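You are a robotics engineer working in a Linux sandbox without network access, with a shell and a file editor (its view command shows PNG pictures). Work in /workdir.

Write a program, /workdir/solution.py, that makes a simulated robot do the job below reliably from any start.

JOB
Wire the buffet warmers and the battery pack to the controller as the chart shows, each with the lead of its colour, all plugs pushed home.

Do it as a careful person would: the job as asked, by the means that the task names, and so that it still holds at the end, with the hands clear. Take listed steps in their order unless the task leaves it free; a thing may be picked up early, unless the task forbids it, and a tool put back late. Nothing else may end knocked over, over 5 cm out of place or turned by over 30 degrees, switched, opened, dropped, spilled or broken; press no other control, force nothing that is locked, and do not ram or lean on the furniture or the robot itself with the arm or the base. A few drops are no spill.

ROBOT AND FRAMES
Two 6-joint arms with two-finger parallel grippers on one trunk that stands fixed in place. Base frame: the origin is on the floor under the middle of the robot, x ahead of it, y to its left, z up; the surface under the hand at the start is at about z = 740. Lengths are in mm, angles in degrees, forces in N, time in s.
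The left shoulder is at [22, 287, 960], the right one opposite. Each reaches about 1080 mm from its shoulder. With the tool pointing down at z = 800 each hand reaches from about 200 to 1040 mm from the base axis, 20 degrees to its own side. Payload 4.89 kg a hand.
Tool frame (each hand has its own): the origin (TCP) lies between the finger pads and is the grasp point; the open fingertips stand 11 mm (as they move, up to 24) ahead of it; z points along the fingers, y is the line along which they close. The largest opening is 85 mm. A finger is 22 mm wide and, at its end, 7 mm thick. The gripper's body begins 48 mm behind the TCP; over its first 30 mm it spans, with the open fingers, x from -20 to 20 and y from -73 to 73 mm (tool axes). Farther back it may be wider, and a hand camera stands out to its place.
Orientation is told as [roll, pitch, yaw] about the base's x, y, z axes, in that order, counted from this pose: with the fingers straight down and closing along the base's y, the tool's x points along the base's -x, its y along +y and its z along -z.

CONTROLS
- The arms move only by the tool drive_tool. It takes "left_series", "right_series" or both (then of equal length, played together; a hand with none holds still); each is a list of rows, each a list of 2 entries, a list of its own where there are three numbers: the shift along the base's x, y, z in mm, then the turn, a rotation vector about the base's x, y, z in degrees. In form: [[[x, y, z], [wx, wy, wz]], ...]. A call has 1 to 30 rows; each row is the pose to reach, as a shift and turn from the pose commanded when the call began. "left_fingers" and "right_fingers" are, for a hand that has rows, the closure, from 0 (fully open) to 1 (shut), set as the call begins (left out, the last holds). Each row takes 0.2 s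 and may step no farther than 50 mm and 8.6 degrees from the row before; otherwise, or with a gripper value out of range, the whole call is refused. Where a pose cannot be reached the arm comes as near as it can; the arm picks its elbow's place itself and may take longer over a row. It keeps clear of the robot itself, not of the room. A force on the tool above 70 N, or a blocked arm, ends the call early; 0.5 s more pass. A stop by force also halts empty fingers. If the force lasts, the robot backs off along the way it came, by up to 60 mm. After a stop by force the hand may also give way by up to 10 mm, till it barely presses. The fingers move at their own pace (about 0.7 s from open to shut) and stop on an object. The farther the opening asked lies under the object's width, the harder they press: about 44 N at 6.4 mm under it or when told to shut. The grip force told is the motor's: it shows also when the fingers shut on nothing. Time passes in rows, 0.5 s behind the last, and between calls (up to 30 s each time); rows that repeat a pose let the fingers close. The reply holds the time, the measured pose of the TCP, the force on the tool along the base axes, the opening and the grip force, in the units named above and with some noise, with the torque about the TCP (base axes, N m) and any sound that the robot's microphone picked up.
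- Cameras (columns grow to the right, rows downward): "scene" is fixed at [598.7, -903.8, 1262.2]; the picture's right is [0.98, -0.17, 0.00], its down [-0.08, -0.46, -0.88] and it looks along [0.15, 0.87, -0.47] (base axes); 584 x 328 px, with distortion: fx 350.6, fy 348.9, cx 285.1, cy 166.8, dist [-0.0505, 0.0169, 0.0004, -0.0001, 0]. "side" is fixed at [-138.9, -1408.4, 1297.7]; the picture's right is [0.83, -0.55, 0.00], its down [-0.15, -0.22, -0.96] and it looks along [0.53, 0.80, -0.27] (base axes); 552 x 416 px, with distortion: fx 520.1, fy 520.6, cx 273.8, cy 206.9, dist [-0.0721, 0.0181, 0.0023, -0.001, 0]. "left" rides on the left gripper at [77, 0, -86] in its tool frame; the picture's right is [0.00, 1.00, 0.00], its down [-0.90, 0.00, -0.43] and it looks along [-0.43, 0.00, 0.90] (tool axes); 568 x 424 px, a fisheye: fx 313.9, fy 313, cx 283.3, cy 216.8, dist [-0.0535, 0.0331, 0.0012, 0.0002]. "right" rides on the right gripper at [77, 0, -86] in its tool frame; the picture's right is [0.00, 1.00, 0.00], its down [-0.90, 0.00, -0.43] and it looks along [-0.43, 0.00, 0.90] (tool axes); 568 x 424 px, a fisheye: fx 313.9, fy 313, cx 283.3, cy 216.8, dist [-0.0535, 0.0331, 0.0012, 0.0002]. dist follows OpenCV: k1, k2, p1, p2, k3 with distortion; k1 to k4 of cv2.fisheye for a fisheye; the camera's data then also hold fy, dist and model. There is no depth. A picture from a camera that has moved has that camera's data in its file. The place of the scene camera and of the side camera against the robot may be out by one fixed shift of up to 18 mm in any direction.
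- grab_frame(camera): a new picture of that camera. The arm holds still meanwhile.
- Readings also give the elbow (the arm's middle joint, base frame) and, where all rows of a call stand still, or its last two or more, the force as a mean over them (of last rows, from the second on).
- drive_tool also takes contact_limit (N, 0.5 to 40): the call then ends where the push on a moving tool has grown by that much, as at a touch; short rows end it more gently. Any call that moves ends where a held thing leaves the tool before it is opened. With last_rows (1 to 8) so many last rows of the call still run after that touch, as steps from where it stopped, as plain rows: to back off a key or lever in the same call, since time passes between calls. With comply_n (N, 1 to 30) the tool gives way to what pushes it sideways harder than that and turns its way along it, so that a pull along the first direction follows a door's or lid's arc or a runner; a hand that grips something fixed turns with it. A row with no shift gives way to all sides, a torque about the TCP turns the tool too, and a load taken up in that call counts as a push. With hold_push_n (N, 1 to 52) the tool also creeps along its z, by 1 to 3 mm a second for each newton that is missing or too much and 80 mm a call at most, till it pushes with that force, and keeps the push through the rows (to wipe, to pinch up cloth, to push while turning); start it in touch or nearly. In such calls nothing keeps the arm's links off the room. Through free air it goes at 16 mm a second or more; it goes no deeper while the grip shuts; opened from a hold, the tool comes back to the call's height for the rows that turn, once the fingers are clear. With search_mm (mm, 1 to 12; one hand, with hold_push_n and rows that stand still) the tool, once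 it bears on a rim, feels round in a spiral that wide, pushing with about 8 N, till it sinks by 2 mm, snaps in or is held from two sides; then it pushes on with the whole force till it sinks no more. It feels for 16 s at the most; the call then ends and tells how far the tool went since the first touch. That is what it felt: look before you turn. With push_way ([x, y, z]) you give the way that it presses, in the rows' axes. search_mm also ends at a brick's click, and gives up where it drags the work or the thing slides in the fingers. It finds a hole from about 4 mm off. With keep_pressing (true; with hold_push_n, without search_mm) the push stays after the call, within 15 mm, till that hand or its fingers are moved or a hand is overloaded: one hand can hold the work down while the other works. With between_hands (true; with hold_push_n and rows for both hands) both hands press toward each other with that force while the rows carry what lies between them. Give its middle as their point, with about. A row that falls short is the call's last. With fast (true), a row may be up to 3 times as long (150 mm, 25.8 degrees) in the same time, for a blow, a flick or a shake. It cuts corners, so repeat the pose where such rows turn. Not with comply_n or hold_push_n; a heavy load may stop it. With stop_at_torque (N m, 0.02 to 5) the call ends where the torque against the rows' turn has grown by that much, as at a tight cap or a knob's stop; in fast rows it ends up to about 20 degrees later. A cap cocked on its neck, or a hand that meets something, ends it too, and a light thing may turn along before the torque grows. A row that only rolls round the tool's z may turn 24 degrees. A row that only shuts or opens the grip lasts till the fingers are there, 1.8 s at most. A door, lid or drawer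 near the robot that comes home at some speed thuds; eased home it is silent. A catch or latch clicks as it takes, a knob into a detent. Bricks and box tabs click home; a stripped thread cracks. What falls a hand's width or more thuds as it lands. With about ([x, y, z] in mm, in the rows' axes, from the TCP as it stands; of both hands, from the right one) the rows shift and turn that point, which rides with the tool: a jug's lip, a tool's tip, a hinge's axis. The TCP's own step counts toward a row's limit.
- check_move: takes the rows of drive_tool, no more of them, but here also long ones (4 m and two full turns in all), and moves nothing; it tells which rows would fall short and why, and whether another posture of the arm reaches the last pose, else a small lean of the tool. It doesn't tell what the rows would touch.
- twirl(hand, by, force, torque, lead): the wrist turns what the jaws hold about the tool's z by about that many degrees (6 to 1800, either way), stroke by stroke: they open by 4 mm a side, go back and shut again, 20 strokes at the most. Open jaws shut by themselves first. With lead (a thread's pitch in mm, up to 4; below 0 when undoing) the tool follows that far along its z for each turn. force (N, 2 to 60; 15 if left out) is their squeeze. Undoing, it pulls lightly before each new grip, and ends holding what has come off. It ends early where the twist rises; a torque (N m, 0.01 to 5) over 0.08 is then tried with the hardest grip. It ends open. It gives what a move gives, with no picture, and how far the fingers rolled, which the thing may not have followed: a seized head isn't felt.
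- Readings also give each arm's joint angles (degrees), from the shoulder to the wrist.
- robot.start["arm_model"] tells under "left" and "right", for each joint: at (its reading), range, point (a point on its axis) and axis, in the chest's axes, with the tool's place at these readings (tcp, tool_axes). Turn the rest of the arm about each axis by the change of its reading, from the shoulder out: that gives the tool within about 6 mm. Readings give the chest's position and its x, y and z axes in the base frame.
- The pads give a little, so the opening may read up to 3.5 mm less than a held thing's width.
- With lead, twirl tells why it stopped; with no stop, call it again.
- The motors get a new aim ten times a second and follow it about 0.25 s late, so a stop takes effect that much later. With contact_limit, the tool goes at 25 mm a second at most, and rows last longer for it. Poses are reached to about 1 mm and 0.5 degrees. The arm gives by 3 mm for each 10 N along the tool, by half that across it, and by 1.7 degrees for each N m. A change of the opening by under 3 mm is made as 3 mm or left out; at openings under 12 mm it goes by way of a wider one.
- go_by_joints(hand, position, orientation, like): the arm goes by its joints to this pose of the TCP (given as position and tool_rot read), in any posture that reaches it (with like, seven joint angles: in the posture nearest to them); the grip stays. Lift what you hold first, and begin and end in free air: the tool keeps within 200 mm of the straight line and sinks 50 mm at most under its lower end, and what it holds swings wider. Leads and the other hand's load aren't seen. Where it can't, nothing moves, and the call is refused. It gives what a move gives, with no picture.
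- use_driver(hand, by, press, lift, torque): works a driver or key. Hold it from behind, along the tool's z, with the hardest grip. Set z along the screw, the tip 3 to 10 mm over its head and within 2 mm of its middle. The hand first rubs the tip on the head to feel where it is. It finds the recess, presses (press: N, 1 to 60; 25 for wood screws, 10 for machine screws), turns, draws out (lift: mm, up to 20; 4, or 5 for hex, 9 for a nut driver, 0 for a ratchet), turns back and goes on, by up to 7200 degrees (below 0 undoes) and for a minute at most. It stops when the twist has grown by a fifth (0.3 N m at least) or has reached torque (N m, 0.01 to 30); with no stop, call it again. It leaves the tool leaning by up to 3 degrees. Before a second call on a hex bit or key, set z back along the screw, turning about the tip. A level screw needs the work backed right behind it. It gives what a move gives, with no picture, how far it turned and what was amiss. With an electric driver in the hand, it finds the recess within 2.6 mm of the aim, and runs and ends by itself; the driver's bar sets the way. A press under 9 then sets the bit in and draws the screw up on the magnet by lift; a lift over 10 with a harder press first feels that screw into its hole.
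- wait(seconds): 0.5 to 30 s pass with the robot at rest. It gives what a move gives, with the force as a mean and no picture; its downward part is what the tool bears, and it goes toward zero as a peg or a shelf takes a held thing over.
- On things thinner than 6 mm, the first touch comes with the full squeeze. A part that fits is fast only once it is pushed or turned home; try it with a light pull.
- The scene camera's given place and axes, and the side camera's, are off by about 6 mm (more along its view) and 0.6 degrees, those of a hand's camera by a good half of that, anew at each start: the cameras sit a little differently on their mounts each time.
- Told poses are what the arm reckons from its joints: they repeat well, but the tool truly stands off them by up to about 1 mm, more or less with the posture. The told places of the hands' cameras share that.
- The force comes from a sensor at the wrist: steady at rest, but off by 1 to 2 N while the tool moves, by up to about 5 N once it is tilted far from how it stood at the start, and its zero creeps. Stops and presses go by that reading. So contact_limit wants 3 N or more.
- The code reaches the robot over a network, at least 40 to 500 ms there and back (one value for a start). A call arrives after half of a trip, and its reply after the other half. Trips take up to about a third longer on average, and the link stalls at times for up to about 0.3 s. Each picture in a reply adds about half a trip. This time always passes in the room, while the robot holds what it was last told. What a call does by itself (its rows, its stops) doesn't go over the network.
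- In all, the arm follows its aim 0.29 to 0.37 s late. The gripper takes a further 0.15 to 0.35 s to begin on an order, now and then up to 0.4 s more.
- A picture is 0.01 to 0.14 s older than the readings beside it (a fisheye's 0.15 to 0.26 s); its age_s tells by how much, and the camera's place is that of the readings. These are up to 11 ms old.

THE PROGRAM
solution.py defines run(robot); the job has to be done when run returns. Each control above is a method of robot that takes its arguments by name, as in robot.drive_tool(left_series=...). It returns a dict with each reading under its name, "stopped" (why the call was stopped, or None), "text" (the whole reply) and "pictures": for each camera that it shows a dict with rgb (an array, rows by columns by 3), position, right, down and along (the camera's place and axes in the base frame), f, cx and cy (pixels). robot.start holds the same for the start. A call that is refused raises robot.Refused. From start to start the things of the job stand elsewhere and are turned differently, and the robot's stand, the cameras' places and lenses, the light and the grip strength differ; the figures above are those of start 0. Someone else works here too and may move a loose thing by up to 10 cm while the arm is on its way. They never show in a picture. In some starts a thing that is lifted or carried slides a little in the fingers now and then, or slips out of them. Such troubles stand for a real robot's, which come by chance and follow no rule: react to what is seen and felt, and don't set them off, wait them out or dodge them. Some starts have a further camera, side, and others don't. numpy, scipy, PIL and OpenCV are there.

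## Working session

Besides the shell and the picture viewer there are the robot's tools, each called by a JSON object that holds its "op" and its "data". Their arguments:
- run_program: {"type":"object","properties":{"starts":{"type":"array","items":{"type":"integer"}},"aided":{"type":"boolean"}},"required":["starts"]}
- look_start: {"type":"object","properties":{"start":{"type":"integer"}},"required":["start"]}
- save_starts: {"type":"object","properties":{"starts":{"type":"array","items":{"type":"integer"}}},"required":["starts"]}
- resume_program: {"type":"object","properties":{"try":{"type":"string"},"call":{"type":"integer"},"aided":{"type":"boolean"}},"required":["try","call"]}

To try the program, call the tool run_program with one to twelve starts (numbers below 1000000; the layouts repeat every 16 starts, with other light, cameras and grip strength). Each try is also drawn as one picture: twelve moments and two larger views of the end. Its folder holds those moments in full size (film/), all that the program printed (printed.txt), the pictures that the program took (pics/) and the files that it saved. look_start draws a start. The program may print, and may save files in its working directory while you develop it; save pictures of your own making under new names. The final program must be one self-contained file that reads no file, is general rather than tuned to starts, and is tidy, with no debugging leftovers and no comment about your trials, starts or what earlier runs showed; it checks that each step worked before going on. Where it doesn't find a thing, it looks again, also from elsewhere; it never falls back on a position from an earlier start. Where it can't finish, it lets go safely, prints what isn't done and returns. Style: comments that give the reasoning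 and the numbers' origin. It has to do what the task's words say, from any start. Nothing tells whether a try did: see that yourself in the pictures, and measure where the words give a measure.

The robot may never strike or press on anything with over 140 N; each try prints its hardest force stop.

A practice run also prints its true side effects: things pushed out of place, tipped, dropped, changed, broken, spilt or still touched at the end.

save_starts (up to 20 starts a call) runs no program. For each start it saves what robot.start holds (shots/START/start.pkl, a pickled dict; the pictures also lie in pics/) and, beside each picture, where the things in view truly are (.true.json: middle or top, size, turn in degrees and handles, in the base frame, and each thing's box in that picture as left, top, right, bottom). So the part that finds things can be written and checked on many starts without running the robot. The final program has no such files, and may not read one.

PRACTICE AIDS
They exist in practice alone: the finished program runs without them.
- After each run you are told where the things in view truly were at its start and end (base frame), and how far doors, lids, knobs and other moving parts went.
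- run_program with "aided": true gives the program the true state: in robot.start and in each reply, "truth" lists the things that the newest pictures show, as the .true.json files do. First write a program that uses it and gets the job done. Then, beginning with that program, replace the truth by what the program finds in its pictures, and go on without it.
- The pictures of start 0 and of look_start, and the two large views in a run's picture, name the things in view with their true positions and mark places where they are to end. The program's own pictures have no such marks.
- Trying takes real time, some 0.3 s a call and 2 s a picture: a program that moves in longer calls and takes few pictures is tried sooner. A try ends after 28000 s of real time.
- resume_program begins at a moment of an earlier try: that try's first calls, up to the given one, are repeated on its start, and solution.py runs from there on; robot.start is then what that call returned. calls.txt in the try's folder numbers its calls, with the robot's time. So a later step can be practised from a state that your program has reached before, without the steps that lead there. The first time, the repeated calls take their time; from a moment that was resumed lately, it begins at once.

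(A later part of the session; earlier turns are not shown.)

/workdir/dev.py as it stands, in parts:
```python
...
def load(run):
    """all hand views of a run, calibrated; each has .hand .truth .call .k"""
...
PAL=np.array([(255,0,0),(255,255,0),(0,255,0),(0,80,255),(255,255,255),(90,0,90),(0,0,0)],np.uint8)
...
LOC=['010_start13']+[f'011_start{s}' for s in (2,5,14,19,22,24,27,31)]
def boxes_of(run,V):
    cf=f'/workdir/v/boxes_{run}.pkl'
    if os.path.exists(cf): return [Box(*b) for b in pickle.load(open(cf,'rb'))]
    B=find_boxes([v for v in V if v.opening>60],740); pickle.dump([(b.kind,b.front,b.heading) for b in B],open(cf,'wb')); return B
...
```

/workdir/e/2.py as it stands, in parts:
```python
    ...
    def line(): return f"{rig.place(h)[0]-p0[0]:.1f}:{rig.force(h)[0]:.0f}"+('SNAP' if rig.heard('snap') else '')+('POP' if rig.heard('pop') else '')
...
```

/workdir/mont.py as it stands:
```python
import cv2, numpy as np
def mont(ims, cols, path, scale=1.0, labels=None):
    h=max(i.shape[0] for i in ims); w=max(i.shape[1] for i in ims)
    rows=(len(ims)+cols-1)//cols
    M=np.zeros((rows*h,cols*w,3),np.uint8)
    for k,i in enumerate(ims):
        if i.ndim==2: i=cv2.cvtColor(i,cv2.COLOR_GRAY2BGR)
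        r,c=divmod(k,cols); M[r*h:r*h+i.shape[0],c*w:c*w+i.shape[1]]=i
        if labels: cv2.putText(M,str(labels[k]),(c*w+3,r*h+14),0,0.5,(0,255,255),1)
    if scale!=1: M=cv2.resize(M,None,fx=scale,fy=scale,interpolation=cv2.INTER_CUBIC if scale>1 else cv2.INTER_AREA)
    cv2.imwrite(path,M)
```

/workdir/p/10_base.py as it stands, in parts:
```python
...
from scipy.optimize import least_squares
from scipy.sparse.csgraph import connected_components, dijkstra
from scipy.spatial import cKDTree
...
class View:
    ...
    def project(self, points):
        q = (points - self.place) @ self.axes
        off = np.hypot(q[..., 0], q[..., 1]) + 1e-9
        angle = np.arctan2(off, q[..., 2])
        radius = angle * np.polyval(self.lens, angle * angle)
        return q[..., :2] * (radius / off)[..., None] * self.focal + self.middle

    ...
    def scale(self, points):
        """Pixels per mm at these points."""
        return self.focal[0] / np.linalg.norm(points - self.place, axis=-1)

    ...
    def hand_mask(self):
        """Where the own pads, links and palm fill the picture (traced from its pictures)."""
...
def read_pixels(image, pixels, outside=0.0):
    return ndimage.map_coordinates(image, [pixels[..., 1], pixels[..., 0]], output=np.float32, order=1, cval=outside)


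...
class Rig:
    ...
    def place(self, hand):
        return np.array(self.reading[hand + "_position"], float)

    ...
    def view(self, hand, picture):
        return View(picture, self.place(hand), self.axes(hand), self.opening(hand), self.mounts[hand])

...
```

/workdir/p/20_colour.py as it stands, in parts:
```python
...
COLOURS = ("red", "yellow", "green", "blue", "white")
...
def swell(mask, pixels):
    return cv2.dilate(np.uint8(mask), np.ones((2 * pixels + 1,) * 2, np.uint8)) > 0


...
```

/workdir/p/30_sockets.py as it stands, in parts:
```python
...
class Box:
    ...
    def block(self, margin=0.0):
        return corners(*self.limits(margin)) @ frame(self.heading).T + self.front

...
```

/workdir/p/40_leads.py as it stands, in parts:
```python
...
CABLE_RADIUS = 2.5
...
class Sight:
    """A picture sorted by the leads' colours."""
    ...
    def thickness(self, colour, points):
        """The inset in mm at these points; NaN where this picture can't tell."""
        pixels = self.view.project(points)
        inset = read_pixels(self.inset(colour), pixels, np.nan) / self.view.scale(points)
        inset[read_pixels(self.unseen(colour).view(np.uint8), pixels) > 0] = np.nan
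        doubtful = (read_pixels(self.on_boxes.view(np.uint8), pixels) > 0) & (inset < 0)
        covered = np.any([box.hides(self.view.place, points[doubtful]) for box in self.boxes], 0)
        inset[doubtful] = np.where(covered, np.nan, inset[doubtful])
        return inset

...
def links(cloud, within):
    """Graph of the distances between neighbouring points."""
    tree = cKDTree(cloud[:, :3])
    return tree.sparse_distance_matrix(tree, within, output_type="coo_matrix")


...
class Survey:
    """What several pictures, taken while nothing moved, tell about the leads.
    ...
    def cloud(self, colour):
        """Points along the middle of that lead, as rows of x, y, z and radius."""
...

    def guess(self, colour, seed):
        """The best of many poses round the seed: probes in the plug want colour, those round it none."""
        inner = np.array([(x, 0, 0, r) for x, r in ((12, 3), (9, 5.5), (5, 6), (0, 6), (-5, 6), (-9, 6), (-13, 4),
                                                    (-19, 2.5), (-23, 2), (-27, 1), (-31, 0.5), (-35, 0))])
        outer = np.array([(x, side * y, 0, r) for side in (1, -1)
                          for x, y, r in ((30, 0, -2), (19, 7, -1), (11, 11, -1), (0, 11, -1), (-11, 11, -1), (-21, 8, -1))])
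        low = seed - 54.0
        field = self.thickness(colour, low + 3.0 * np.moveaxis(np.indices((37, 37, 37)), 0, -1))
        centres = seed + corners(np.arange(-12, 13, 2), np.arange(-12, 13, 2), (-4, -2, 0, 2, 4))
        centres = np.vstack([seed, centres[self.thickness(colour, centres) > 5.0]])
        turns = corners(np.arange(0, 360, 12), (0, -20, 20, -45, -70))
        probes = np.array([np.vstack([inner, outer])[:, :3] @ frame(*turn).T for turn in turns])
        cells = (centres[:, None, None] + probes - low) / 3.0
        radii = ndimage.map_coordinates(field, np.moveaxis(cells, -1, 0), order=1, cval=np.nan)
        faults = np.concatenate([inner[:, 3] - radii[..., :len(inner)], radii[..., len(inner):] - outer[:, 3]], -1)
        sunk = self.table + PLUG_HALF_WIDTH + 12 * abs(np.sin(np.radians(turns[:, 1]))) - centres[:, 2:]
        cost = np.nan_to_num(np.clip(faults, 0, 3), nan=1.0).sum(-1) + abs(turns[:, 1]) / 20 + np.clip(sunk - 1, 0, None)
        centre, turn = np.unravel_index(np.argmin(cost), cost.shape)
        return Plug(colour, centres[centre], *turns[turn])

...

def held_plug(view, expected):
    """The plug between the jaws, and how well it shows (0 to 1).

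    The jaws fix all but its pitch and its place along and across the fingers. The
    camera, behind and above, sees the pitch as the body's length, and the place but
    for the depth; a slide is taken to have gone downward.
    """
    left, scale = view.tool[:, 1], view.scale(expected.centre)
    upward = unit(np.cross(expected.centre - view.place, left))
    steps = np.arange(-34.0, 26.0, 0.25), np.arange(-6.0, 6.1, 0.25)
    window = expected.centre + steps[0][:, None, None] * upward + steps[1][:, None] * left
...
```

```bash
cd /workdir && sed -i 's/^from scipy.sparse.csgraph import connected_components, dijkstra/from scipy.sparse.csgraph import connected_components, dijkstra, minimum_spanning_tree/' p/10_base.py && python - <<'E'
s=open('/workdir/p/40_leads.py').read()
i=s.index('\n\ndef held_plug')
open('/workdir/e/held_plug.py','w').write(s[i:])
s=s[:i]
s=s.replace('''    def guess(self, colour, seed):''','''    def length(self, colour):
        """How much of the lead shows: the shortest string through beads picked along it."""
        left, beads = self.cloud(colour)[:, :3], np.zeros((0, 3))
        while len(left):
            beads = np.vstack([beads, left[0]])
            left = left[np.linalg.norm(left - left[0], axis=1) > 13]
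        return minimum_spanning_tree(links(beads, 60.0)).sum()

    def lies_on(self, upper, lower):
        """By how many mm the one lead is the higher where the two cross; 0 if they don't."""
        a, b = self.cloud(upper), self.cloud(lower)
        rows, columns = np.nonzero(np.linalg.norm(a[:, None, :2] - b[:, :2], axis=2) < 8)
        return np.mean(a[rows, 2] - b[columns, 2]) if len(rows) else 0.0

    def guess(self, colour, seed):''')
open('/workdir/p/40_leads.py','w').write(s)
E
cat > t17.py <<'E'
from dev import *
def plan_view(S,B,extra=()):
    im=np.zeros((330,1300,3),np.uint8); f=lambda p:(int(650-p[1]),int(920-p[0]))
    for b in B: cv2.polylines(im,[cv2.convexHull(np.int32([f(p) for p in b.block()]))],True,(128,128,128))
    for k,c in enumerate(COLOURS):
        for p in S.cloud(c): cv2.circle(im,f(p),max(int(p[3]),1),(PAL[k][::-1]*(1 if p[2]<760 else 0.5)).tolist(),-1)
    return im
if __name__=='__main__':
  ims=[]
  for run in LOC:
    V,calls,rig=load(run); B=boxes_of(run,V); t=time.time()
    S=Survey([Sight(v,B,740) for v in V[4:14]],740)
    print(run,{c:int(S.length(c)) for c in COLOURS},[(a,b,round(float(S.lies_on(a,b)),1)) for a,b in itertools.permutations(COLOURS,2) if S.lies_on(a,b)>0],round(time.time()-t,1))
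    ims.append(plan_view(S,B))
  mont(ims,2,'v/a.png',0.65,[r[9:] for r in LOC])
E
python t17.py
```

```text
010_start13 {'red': 130, 'yellow': 511, 'green': 348, 'blue': 256, 'white': 629} [('blue', 'yellow', 0.7), ('white', 'red', 0.4)] 1.2
011_start2 {'red': 199, 'yellow': 600, 'green': 436, 'blue': 411, 'white': 646} [('green', 'yellow', 3.9)] 1.3
011_start5 {'red': 451, 'yellow': 635, 'green': 343, 'blue': 350, 'white': 358} [('blue', 'yellow', 1.3)] 1.2
011_start14 {'red': 542, 'yellow': 412, 'green': 422, 'blue': 99, 'white': 622} [('red', 'white', 1.3)] 1.2
011_start19 {'red': 508, 'yellow': 643, 'green': 431, 'blue': 382, 'white': 665} [('white', 'green', 4.3)] 1.2
011_start22 {'red': 245, 'yellow': 613, 'green': 302, 'blue': 107, 'white': 685} [('blue', 'yellow', 0.7), ('white', 'red', 7.8)] 1.2
011_start24 {'red': 500, 'yellow': 638, 'green': 413, 'blue': 293, 'white': 659} [('white', 'red', 2.6), ('white', 'green', 3.6)] 1.4
011_start27 {'red': 400, 'yellow': 600, 'green': 425, 'blue': 115, 'white': 641} [('green', 'yellow', 5.9)] 1.2
011_start31 {'red': 477, 'yellow': 532, 'green': 293, 'blue': 128, 'white': 642} [] 1.3
```

View /workdir/v/a.png

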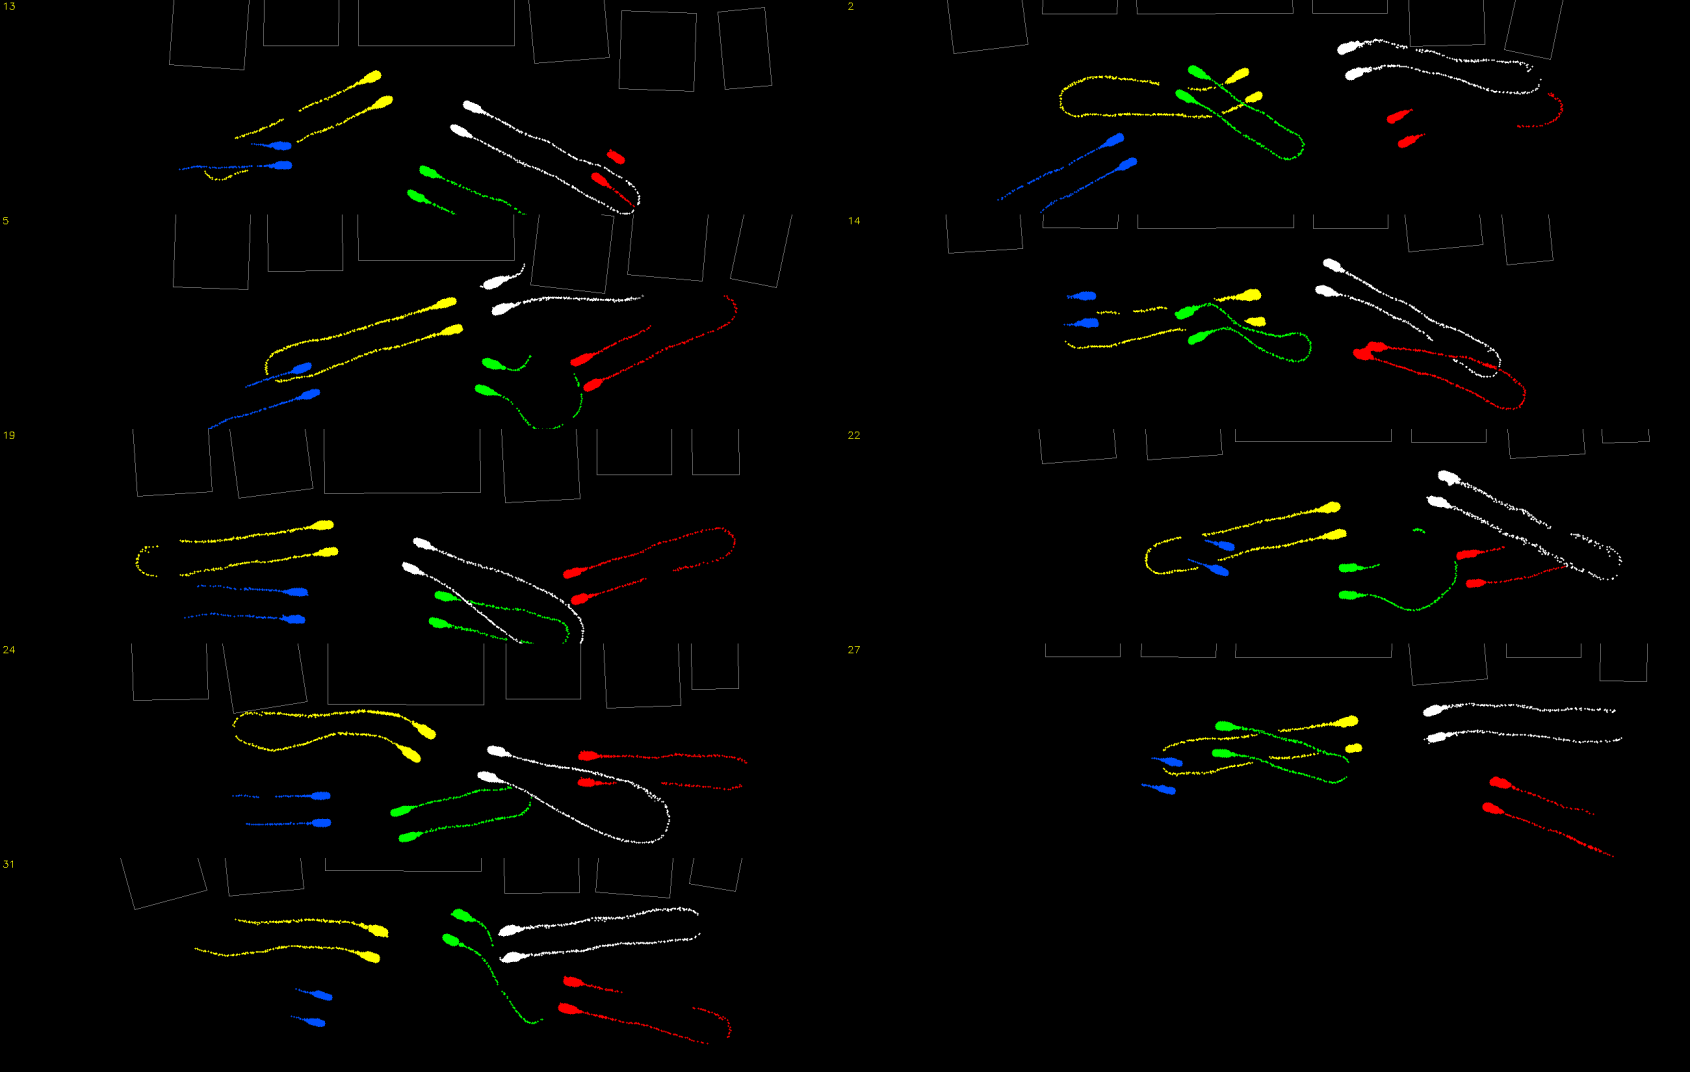

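```bash
cd /workdir && python - <<'E'
s=open('/workdir/p/40_leads.py').read()
s=s.replace('''        inset = read_pixels(self.inset(colour), pixels, np.nan) / self.view.scale(points)
''','''        scale = self.view.scale(points)
        inset = read_pixels(self.inset(colour), pixels, np.nan) / scale
        inset[scale < 0.62] = np.nan        # a cable under 3 pixels wide loses its colour
''')
open('/workdir/p/40_leads.py','w').write(s)
E
python t17.py
```

```text
010_start13 {'red': 130, 'yellow': 519, 'green': 410, 'blue': 277, 'white': 629} [('blue', 'yellow', 1.6), ('white', 'red', 0.4)] 1.2
011_start2 {'red': 527, 'yellow': 639, 'green': 431, 'blue': 410, 'white': 646} [('green', 'yellow', 3.8), ('white', 'red', 0.9)] 1.3
011_start5 {'red': 538, 'yellow': 634, 'green': 436, 'blue': 362, 'white': 390} [('blue', 'yellow', 1.2)] 1.3
011_start14 {'red': 540, 'yellow': 480, 'green': 424, 'blue': 100, 'white': 669} [('red', 'white', 1.1), ('yellow', 'green', 3.0)] 1.2
011_start19 {'red': 531, 'yellow': 680, 'green': 433, 'blue': 391, 'white': 665} [('white', 'green', 4.1)] 1.3
011_start22 {'red': 472, 'yellow': 610, 'green': 431, 'blue': 234, 'white': 738} [('blue', 'yellow', 1.5), ('white', 'red', 4.2)] 1.2
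011_start24 {'red': 533, 'yellow': 643, 'green': 421, 'blue': 300, 'white': 668} [('white', 'red', 2.9), ('white', 'green', 3.6)] 1.5
011_start27 {'red': 403, 'yellow': 619, 'green': 429, 'blue': 338, 'white': 638} [('yellow', 'green', 1.2), ('blue', 'yellow', 6.0)] 1.3
011_start31 {'red': 562, 'yellow': 629, 'green': 395, 'blue': 191, 'white': 676} [] 1.3
```

View /workdir/v/a.png

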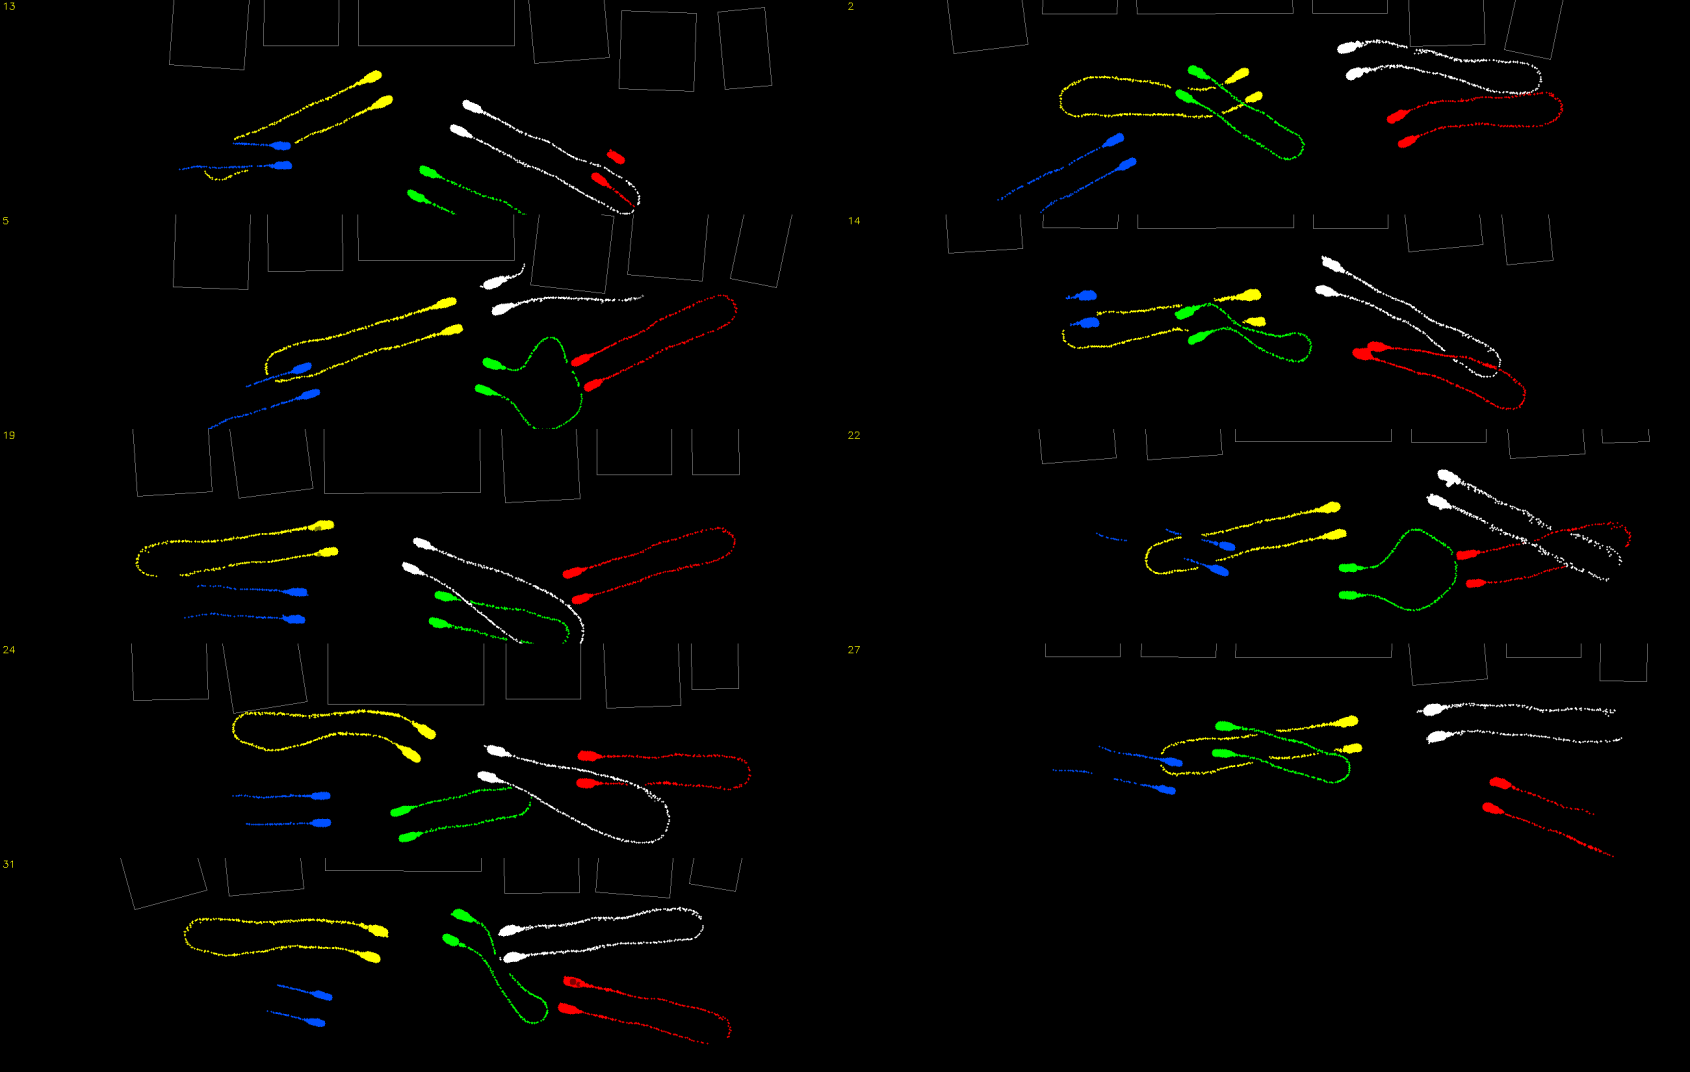

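```bash
cd /workdir && python - <<'E'
s=open('/workdir/p/40_leads.py').read()
a=s.index('    def length(self'); b=s.index('    def guess(self')
s=s[:a]+'''    def lies_on(self, upper, lower):
        """By how many mm the one lead's underside is the higher round the places where the two cross."""
        clouds = self.cloud(upper), self.cloud(lower)
        crossings = clouds[0][np.any(np.linalg.norm(clouds[0][:, None, :2] - clouds[1][:, :2], axis=2) < 10, 1), :2]
        if not len(crossings):
            return 0.0
        near = [cloud[cKDTree(crossings).query(cloud[:, :2])[0] < 22] for cloud in clouds]
        return float(np.subtract(*[np.median(points[:, 2] - np.maximum(points[:, 3] - 1, CABLE_RADIUS)) for points in near]))

'''+s[b:]
open('/workdir/p/40_leads.py','w').write(s)
s=open('/workdir/t17.py').read().replace("{c:int(S.length(c)) for c in COLOURS},","")
s=s.replace("    ims.append","    S2=Survey([Sight(v,B,740) for v in V[16:]],740); print('      ',[(a,b,round(float(S2.lies_on(a,b)),1)) for a,b in itertools.permutations(COLOURS,2) if S2.lies_on(a,b)>0])\n    ims.append")
open('/workdir/t17.py','w').write(s)
E
sed -i 's/, minimum_spanning_tree//' p/10_base.py; python t17.py
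```

```text
010_start13 [('red', 'white', 4.0), ('blue', 'yellow', 2.0)] 1.1
       [('red', 'white', 4.0), ('blue', 'yellow', 4.0)]
011_start2 [] 1.2
       [('green', 'yellow', 6.0)]
011_start5 [('blue', 'yellow', 2.0)] 1.2
       [('blue', 'yellow', 2.6)]
011_start14 [('red', 'white', 2.0)] 1.1
       [('red', 'white', 4.0), ('green', 'yellow', 2.0), ('blue', 'yellow', 2.0)]
011_start19 [('white', 'green', 4.0)] 1.1
       [('white', 'green', 5.2)]
011_start22 [('green', 'red', 2.0), ('blue', 'yellow', 2.0), ('white', 'red', 4.0)] 1.1
       [('red', 'green', 1.5), ('blue', 'yellow', 2.0), ('white', 'red', 2.0)]
011_start24 [('white', 'red', 1.0), ('white', 'green', 4.0)] 1.2
       [('white', 'green', 4.0)]
011_start27 [('green', 'yellow', 4.0), ('blue', 'yellow', 3.8)] 1.2
       [('green', 'yellow', 4.0), ('blue', 'yellow', 3.5)]
011_start31 [] 1.2
       [('white', 'green', 4.2)]
```

```bash
cd /workdir && cat >> dev.py <<'E'
def ortho(views,z=743,x0=540,x1=1060,cell=1.0):
    X,Y=np.meshgrid(np.arange(x1,x0,-cell),np.arange(720,-720,-cell),indexing='ij'); P=np.dstack([X,Y,0*X+z]); best=np.zeros(X.shape); im=np.zeros(X.shape+(3,),np.uint8)
    for v in views:
        px=v.project(P); q=v.scale(P)**2*(v.place[2]-z)*(read_pixels(np.uint8(swell(v.hand_mask(),3)),px,1.0)==0); m=q>best; best[m]=q[m]
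        im[m]=np.dstack([read_pixels(c,px[m]) for c in cv2.split(v.rgb)])[0][:,::-1]
    return im
E
cat > t18.py <<'E'
from dev import *
ims=[]
for run in (LOC[0],LOC[1],LOC[4],LOC[6]):
    V,calls,rig=load(run); im=ortho(V[4:14])
    for x in (600,620,900,1020): cv2.line(im,(0,1060-x),(60,1060-x),(0,255,255)); cv2.line(im,(690,1060-x),(750,1060-x),(0,255,255)); cv2.putText(im,str(x),(0,1060-x),0,0.5,(0,255,255))
    for y in range(-700,701,100): cv2.putText(im,'|'+str(y),(720-y,515),0,0.5,(0,255,255))
    ims.append(im)
mont(ims,2,'v/a.png',0.6)
E
python t18.py
```

```text
(no output)
```

View /workdir/v/a.png

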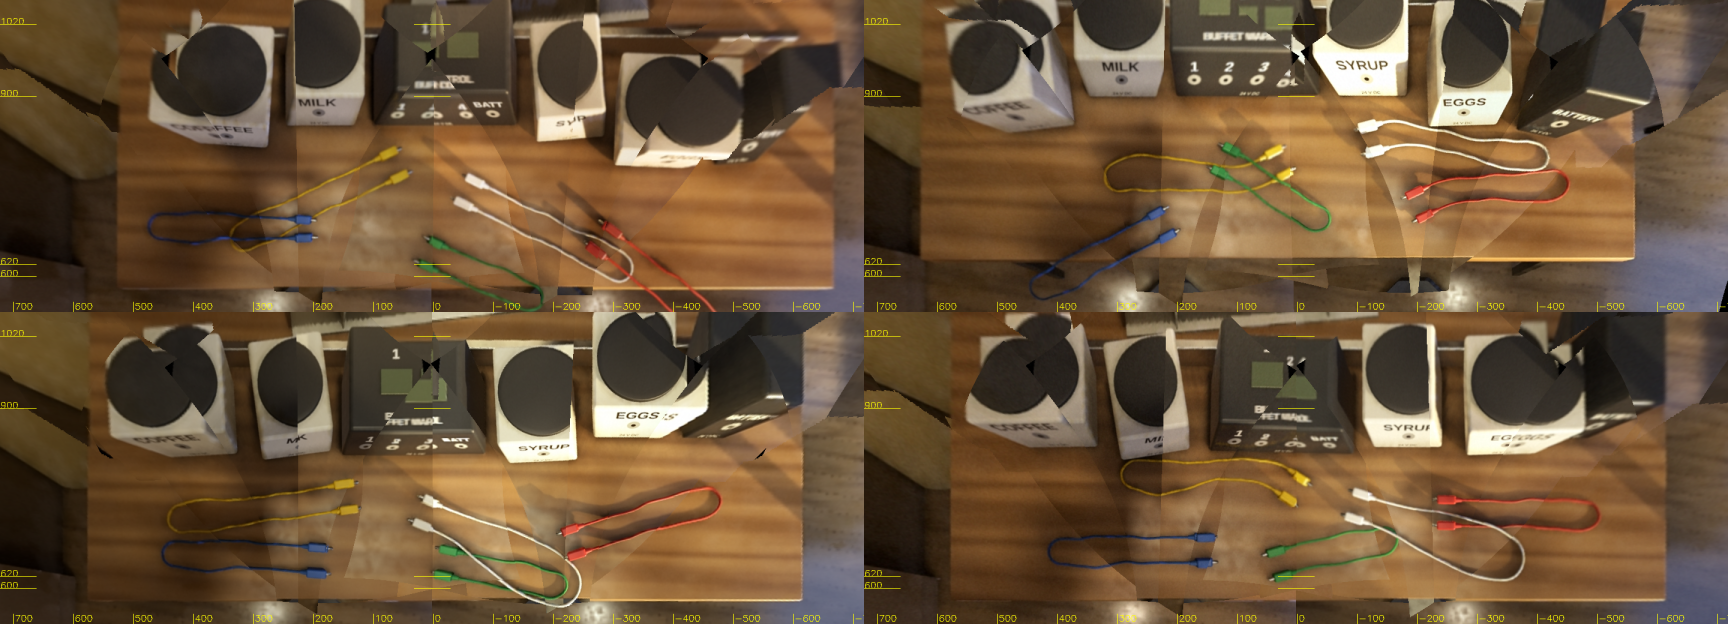

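```bash
cd /workdir && grep -E 'ring|PUSHED' runs/012_start0/log.txt | cut -c1-100; grep -m3 -E 'heard' runs/012_start0/log.txt | cut -c1-400; grep -h -m4 -i 'stop' runs/01[234]_start0/log.txt | cut -c1-300; python - <<'E'
import pickle
c=pickle.load(open('/workdir/runs/012_start0/calls.pkl','rb'))
print([ (x[2].keys(),x[2]['text'][:300]) for x in c if x[0]=='grab_frame'][0])
E
```

```text
[c39 p21] ring 98.6 [0.9, 0.2, 0.0] 0.2 0.3
[c41 p22] ring 98.3 [0.3, 0.2, 0.0] 0.2 0.1
[c45 p23] PUSHED port 2 True [0.8, 0.7, 1.1]
[c194 p91] ring 98.7 [-0.8, 0.5, 0.0] -0.1 -0.5
[c196 p92] ring 98.7 [0.5, -0.1, 0.0] -0.1 -0.1
[c200 p93] PUSHED box 1 True [7.5, -0.4, -1.2]
[c230 p104] ring 88.4 [-1.5, 0.1, 0.0] 0.2 -0.5
[c232 p105] ring 85.4 [-0.1, -0.1, 0.0] 0.2 -0.2
[c236 p106] PUSHED port 1 True [2.0, 0.0, 0.7]
[c255 p111] ring 99.4 [1.0, 0.1, 0.0] 0.9 1.0
[c257 p112] ring 99.5 [-0.1, 0.3, 0.0] 0.9 0.9
[c261 p113] PUSHED box 3 True [42.8, 1.2, 1.0]
[c280 p118] ring 98.0 [-1.4, -0.8, 0.0] 0.2 0.1
[c283 p119] ring 97.6 [0.5, 0.6, 0.0] 0.2 0.1
[c287 p120] PUSHED port 4 True [3.3, -0.4, -0.2]
[c305 p125] ring 98.2 [-0.1, 0.6, 0.0] 11.4 11.5
[c307 p126] ring 98.4 [-0.0, 0.0, 0.0] 11.4 10.7
[c311 p127] PUSHED box 5 True [58.2, 0.4, 0.9]
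[c335 p135] ring 98.2 [-3.3, -0.2, 0.0] 0.2 0.0
[c337 p136] ring 98.3 [0.1, 0.2, 0.0] 0.2 0.1
[c341 p137] PUSHED port 5 True [-0.0, 0.2, 1.3]
[c359 p142] ring 99.4 [0.3, -0.2, 0.0] -4.6 -4.7
[c361 p143] ring 99.2 [-0.1, 0.4, 0.0] -4.6 -4.3
[c365 p144] PUSHED box 4 True [43.9, -4.8, 1.8]
[c419 p161] ring 74.9 [-8.3, 5.5, 0.0] 0.2 -3.2
[c423 p162] ring 77.8 [0.3, 0.2, 0.0] 0.2 -3.2
[c427 p163] PUSHED port 3 False [4.1, -3.0, 5.0]
[c45 p23]   . r [881.8, 25.6, 803.3] [-9.7, -0.3] F [-2.9, 0.6, 2.2] w 14.0 t 80.2 the right tool went since the first touch: [9.1, 1.0, 1.3] heard: snap stopped in row 5 (right hand): it sank and bears again, or is held from two sides; the commanded pose is now t
[c200 p93]   . l [888.0, 187.3, 801.3] [-4.0, -0.1] F [-2.4, -0.5, 1.7] w 14.0 t 310.8 the left tool went since the first touch: [17.0, -0.5, -0.4] heard: snap stopped in row 5 (left hand): it sank and bears again, or is held from two sides; the commanded pose is now th
[c236 p106]   . l [881.0, 70.4, 803.9] [-10.6, -0.1] F [-2.4, -0.1, 0.8] w 14.0 t 368.8 the left tool went since the first touch: [7.6, 0.0, 1.4] heard: snap stopped in row 5 (left hand): it sank and bears again, or is held from two sides; the commanded pose is now th
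[c45 p23]   . r [881.8, 25.6, 803.3] [-9.7, -0.3] F [-2.9, 0.6, 2.2] w 14.0 t 80.2 the right tool went since the first touch: [9.1, 1.0, 1.3] heard: snap stopped in row 5 (right hand): it sank and bears again, or is held from two sides; the commanded pose is now t
[c200 p93]   . l [888.0, 187.3, 801.3] [-4.0, -0.1] F [-2.4, -0.5, 1.7] w 14.0 t 310.8 the left tool went since the first touch: [17.0, -0.5, -0.4] heard: snap stopped in row 5 (left hand): it sank and bears again, or is held from two sides; the commanded pose is now th
[c236 p106]   . l [881.0, 70.4, 803.9] [-10.6, -0.1] F [-2.4, -0.1, 0.8] w 14.0 t 368.8 the left tool went since the first touch: [7.6, 0.0, 1.4] heard: snap stopped in row 5 (left hand): it sank and bears again, or is held from two sides; the commanded pose is now th
[c261 p113]   . r [883.4, -215.6, 803.4] [-6.2, 0.3] F [-5.9, 1.0, 1.7] w 14.0 t 423.5 the right tool went since the first touch: [51.8, 2.2, 1.6] heard: snap stopped in row 5 (right hand): it sank and bears again, or is held from two sides; the commanded pose is now t
[c0 p0] ['stopped', 'text', 't', 'left_position', 'left_tool_rot', 'left_contact_force', 'left_mean force', 'left_wrist_torque', 'left_gripper_width', 'left_grasp_force', 'left_joint angles', 'left_elbow', 'right_position', 'right_tool_rot', 'right_contact_force', 'right_mean force', 'right_wrist_to
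(dict_keys(['stopped', 'text', 'taken', 'truth', 'pictures']), 'taken')
```

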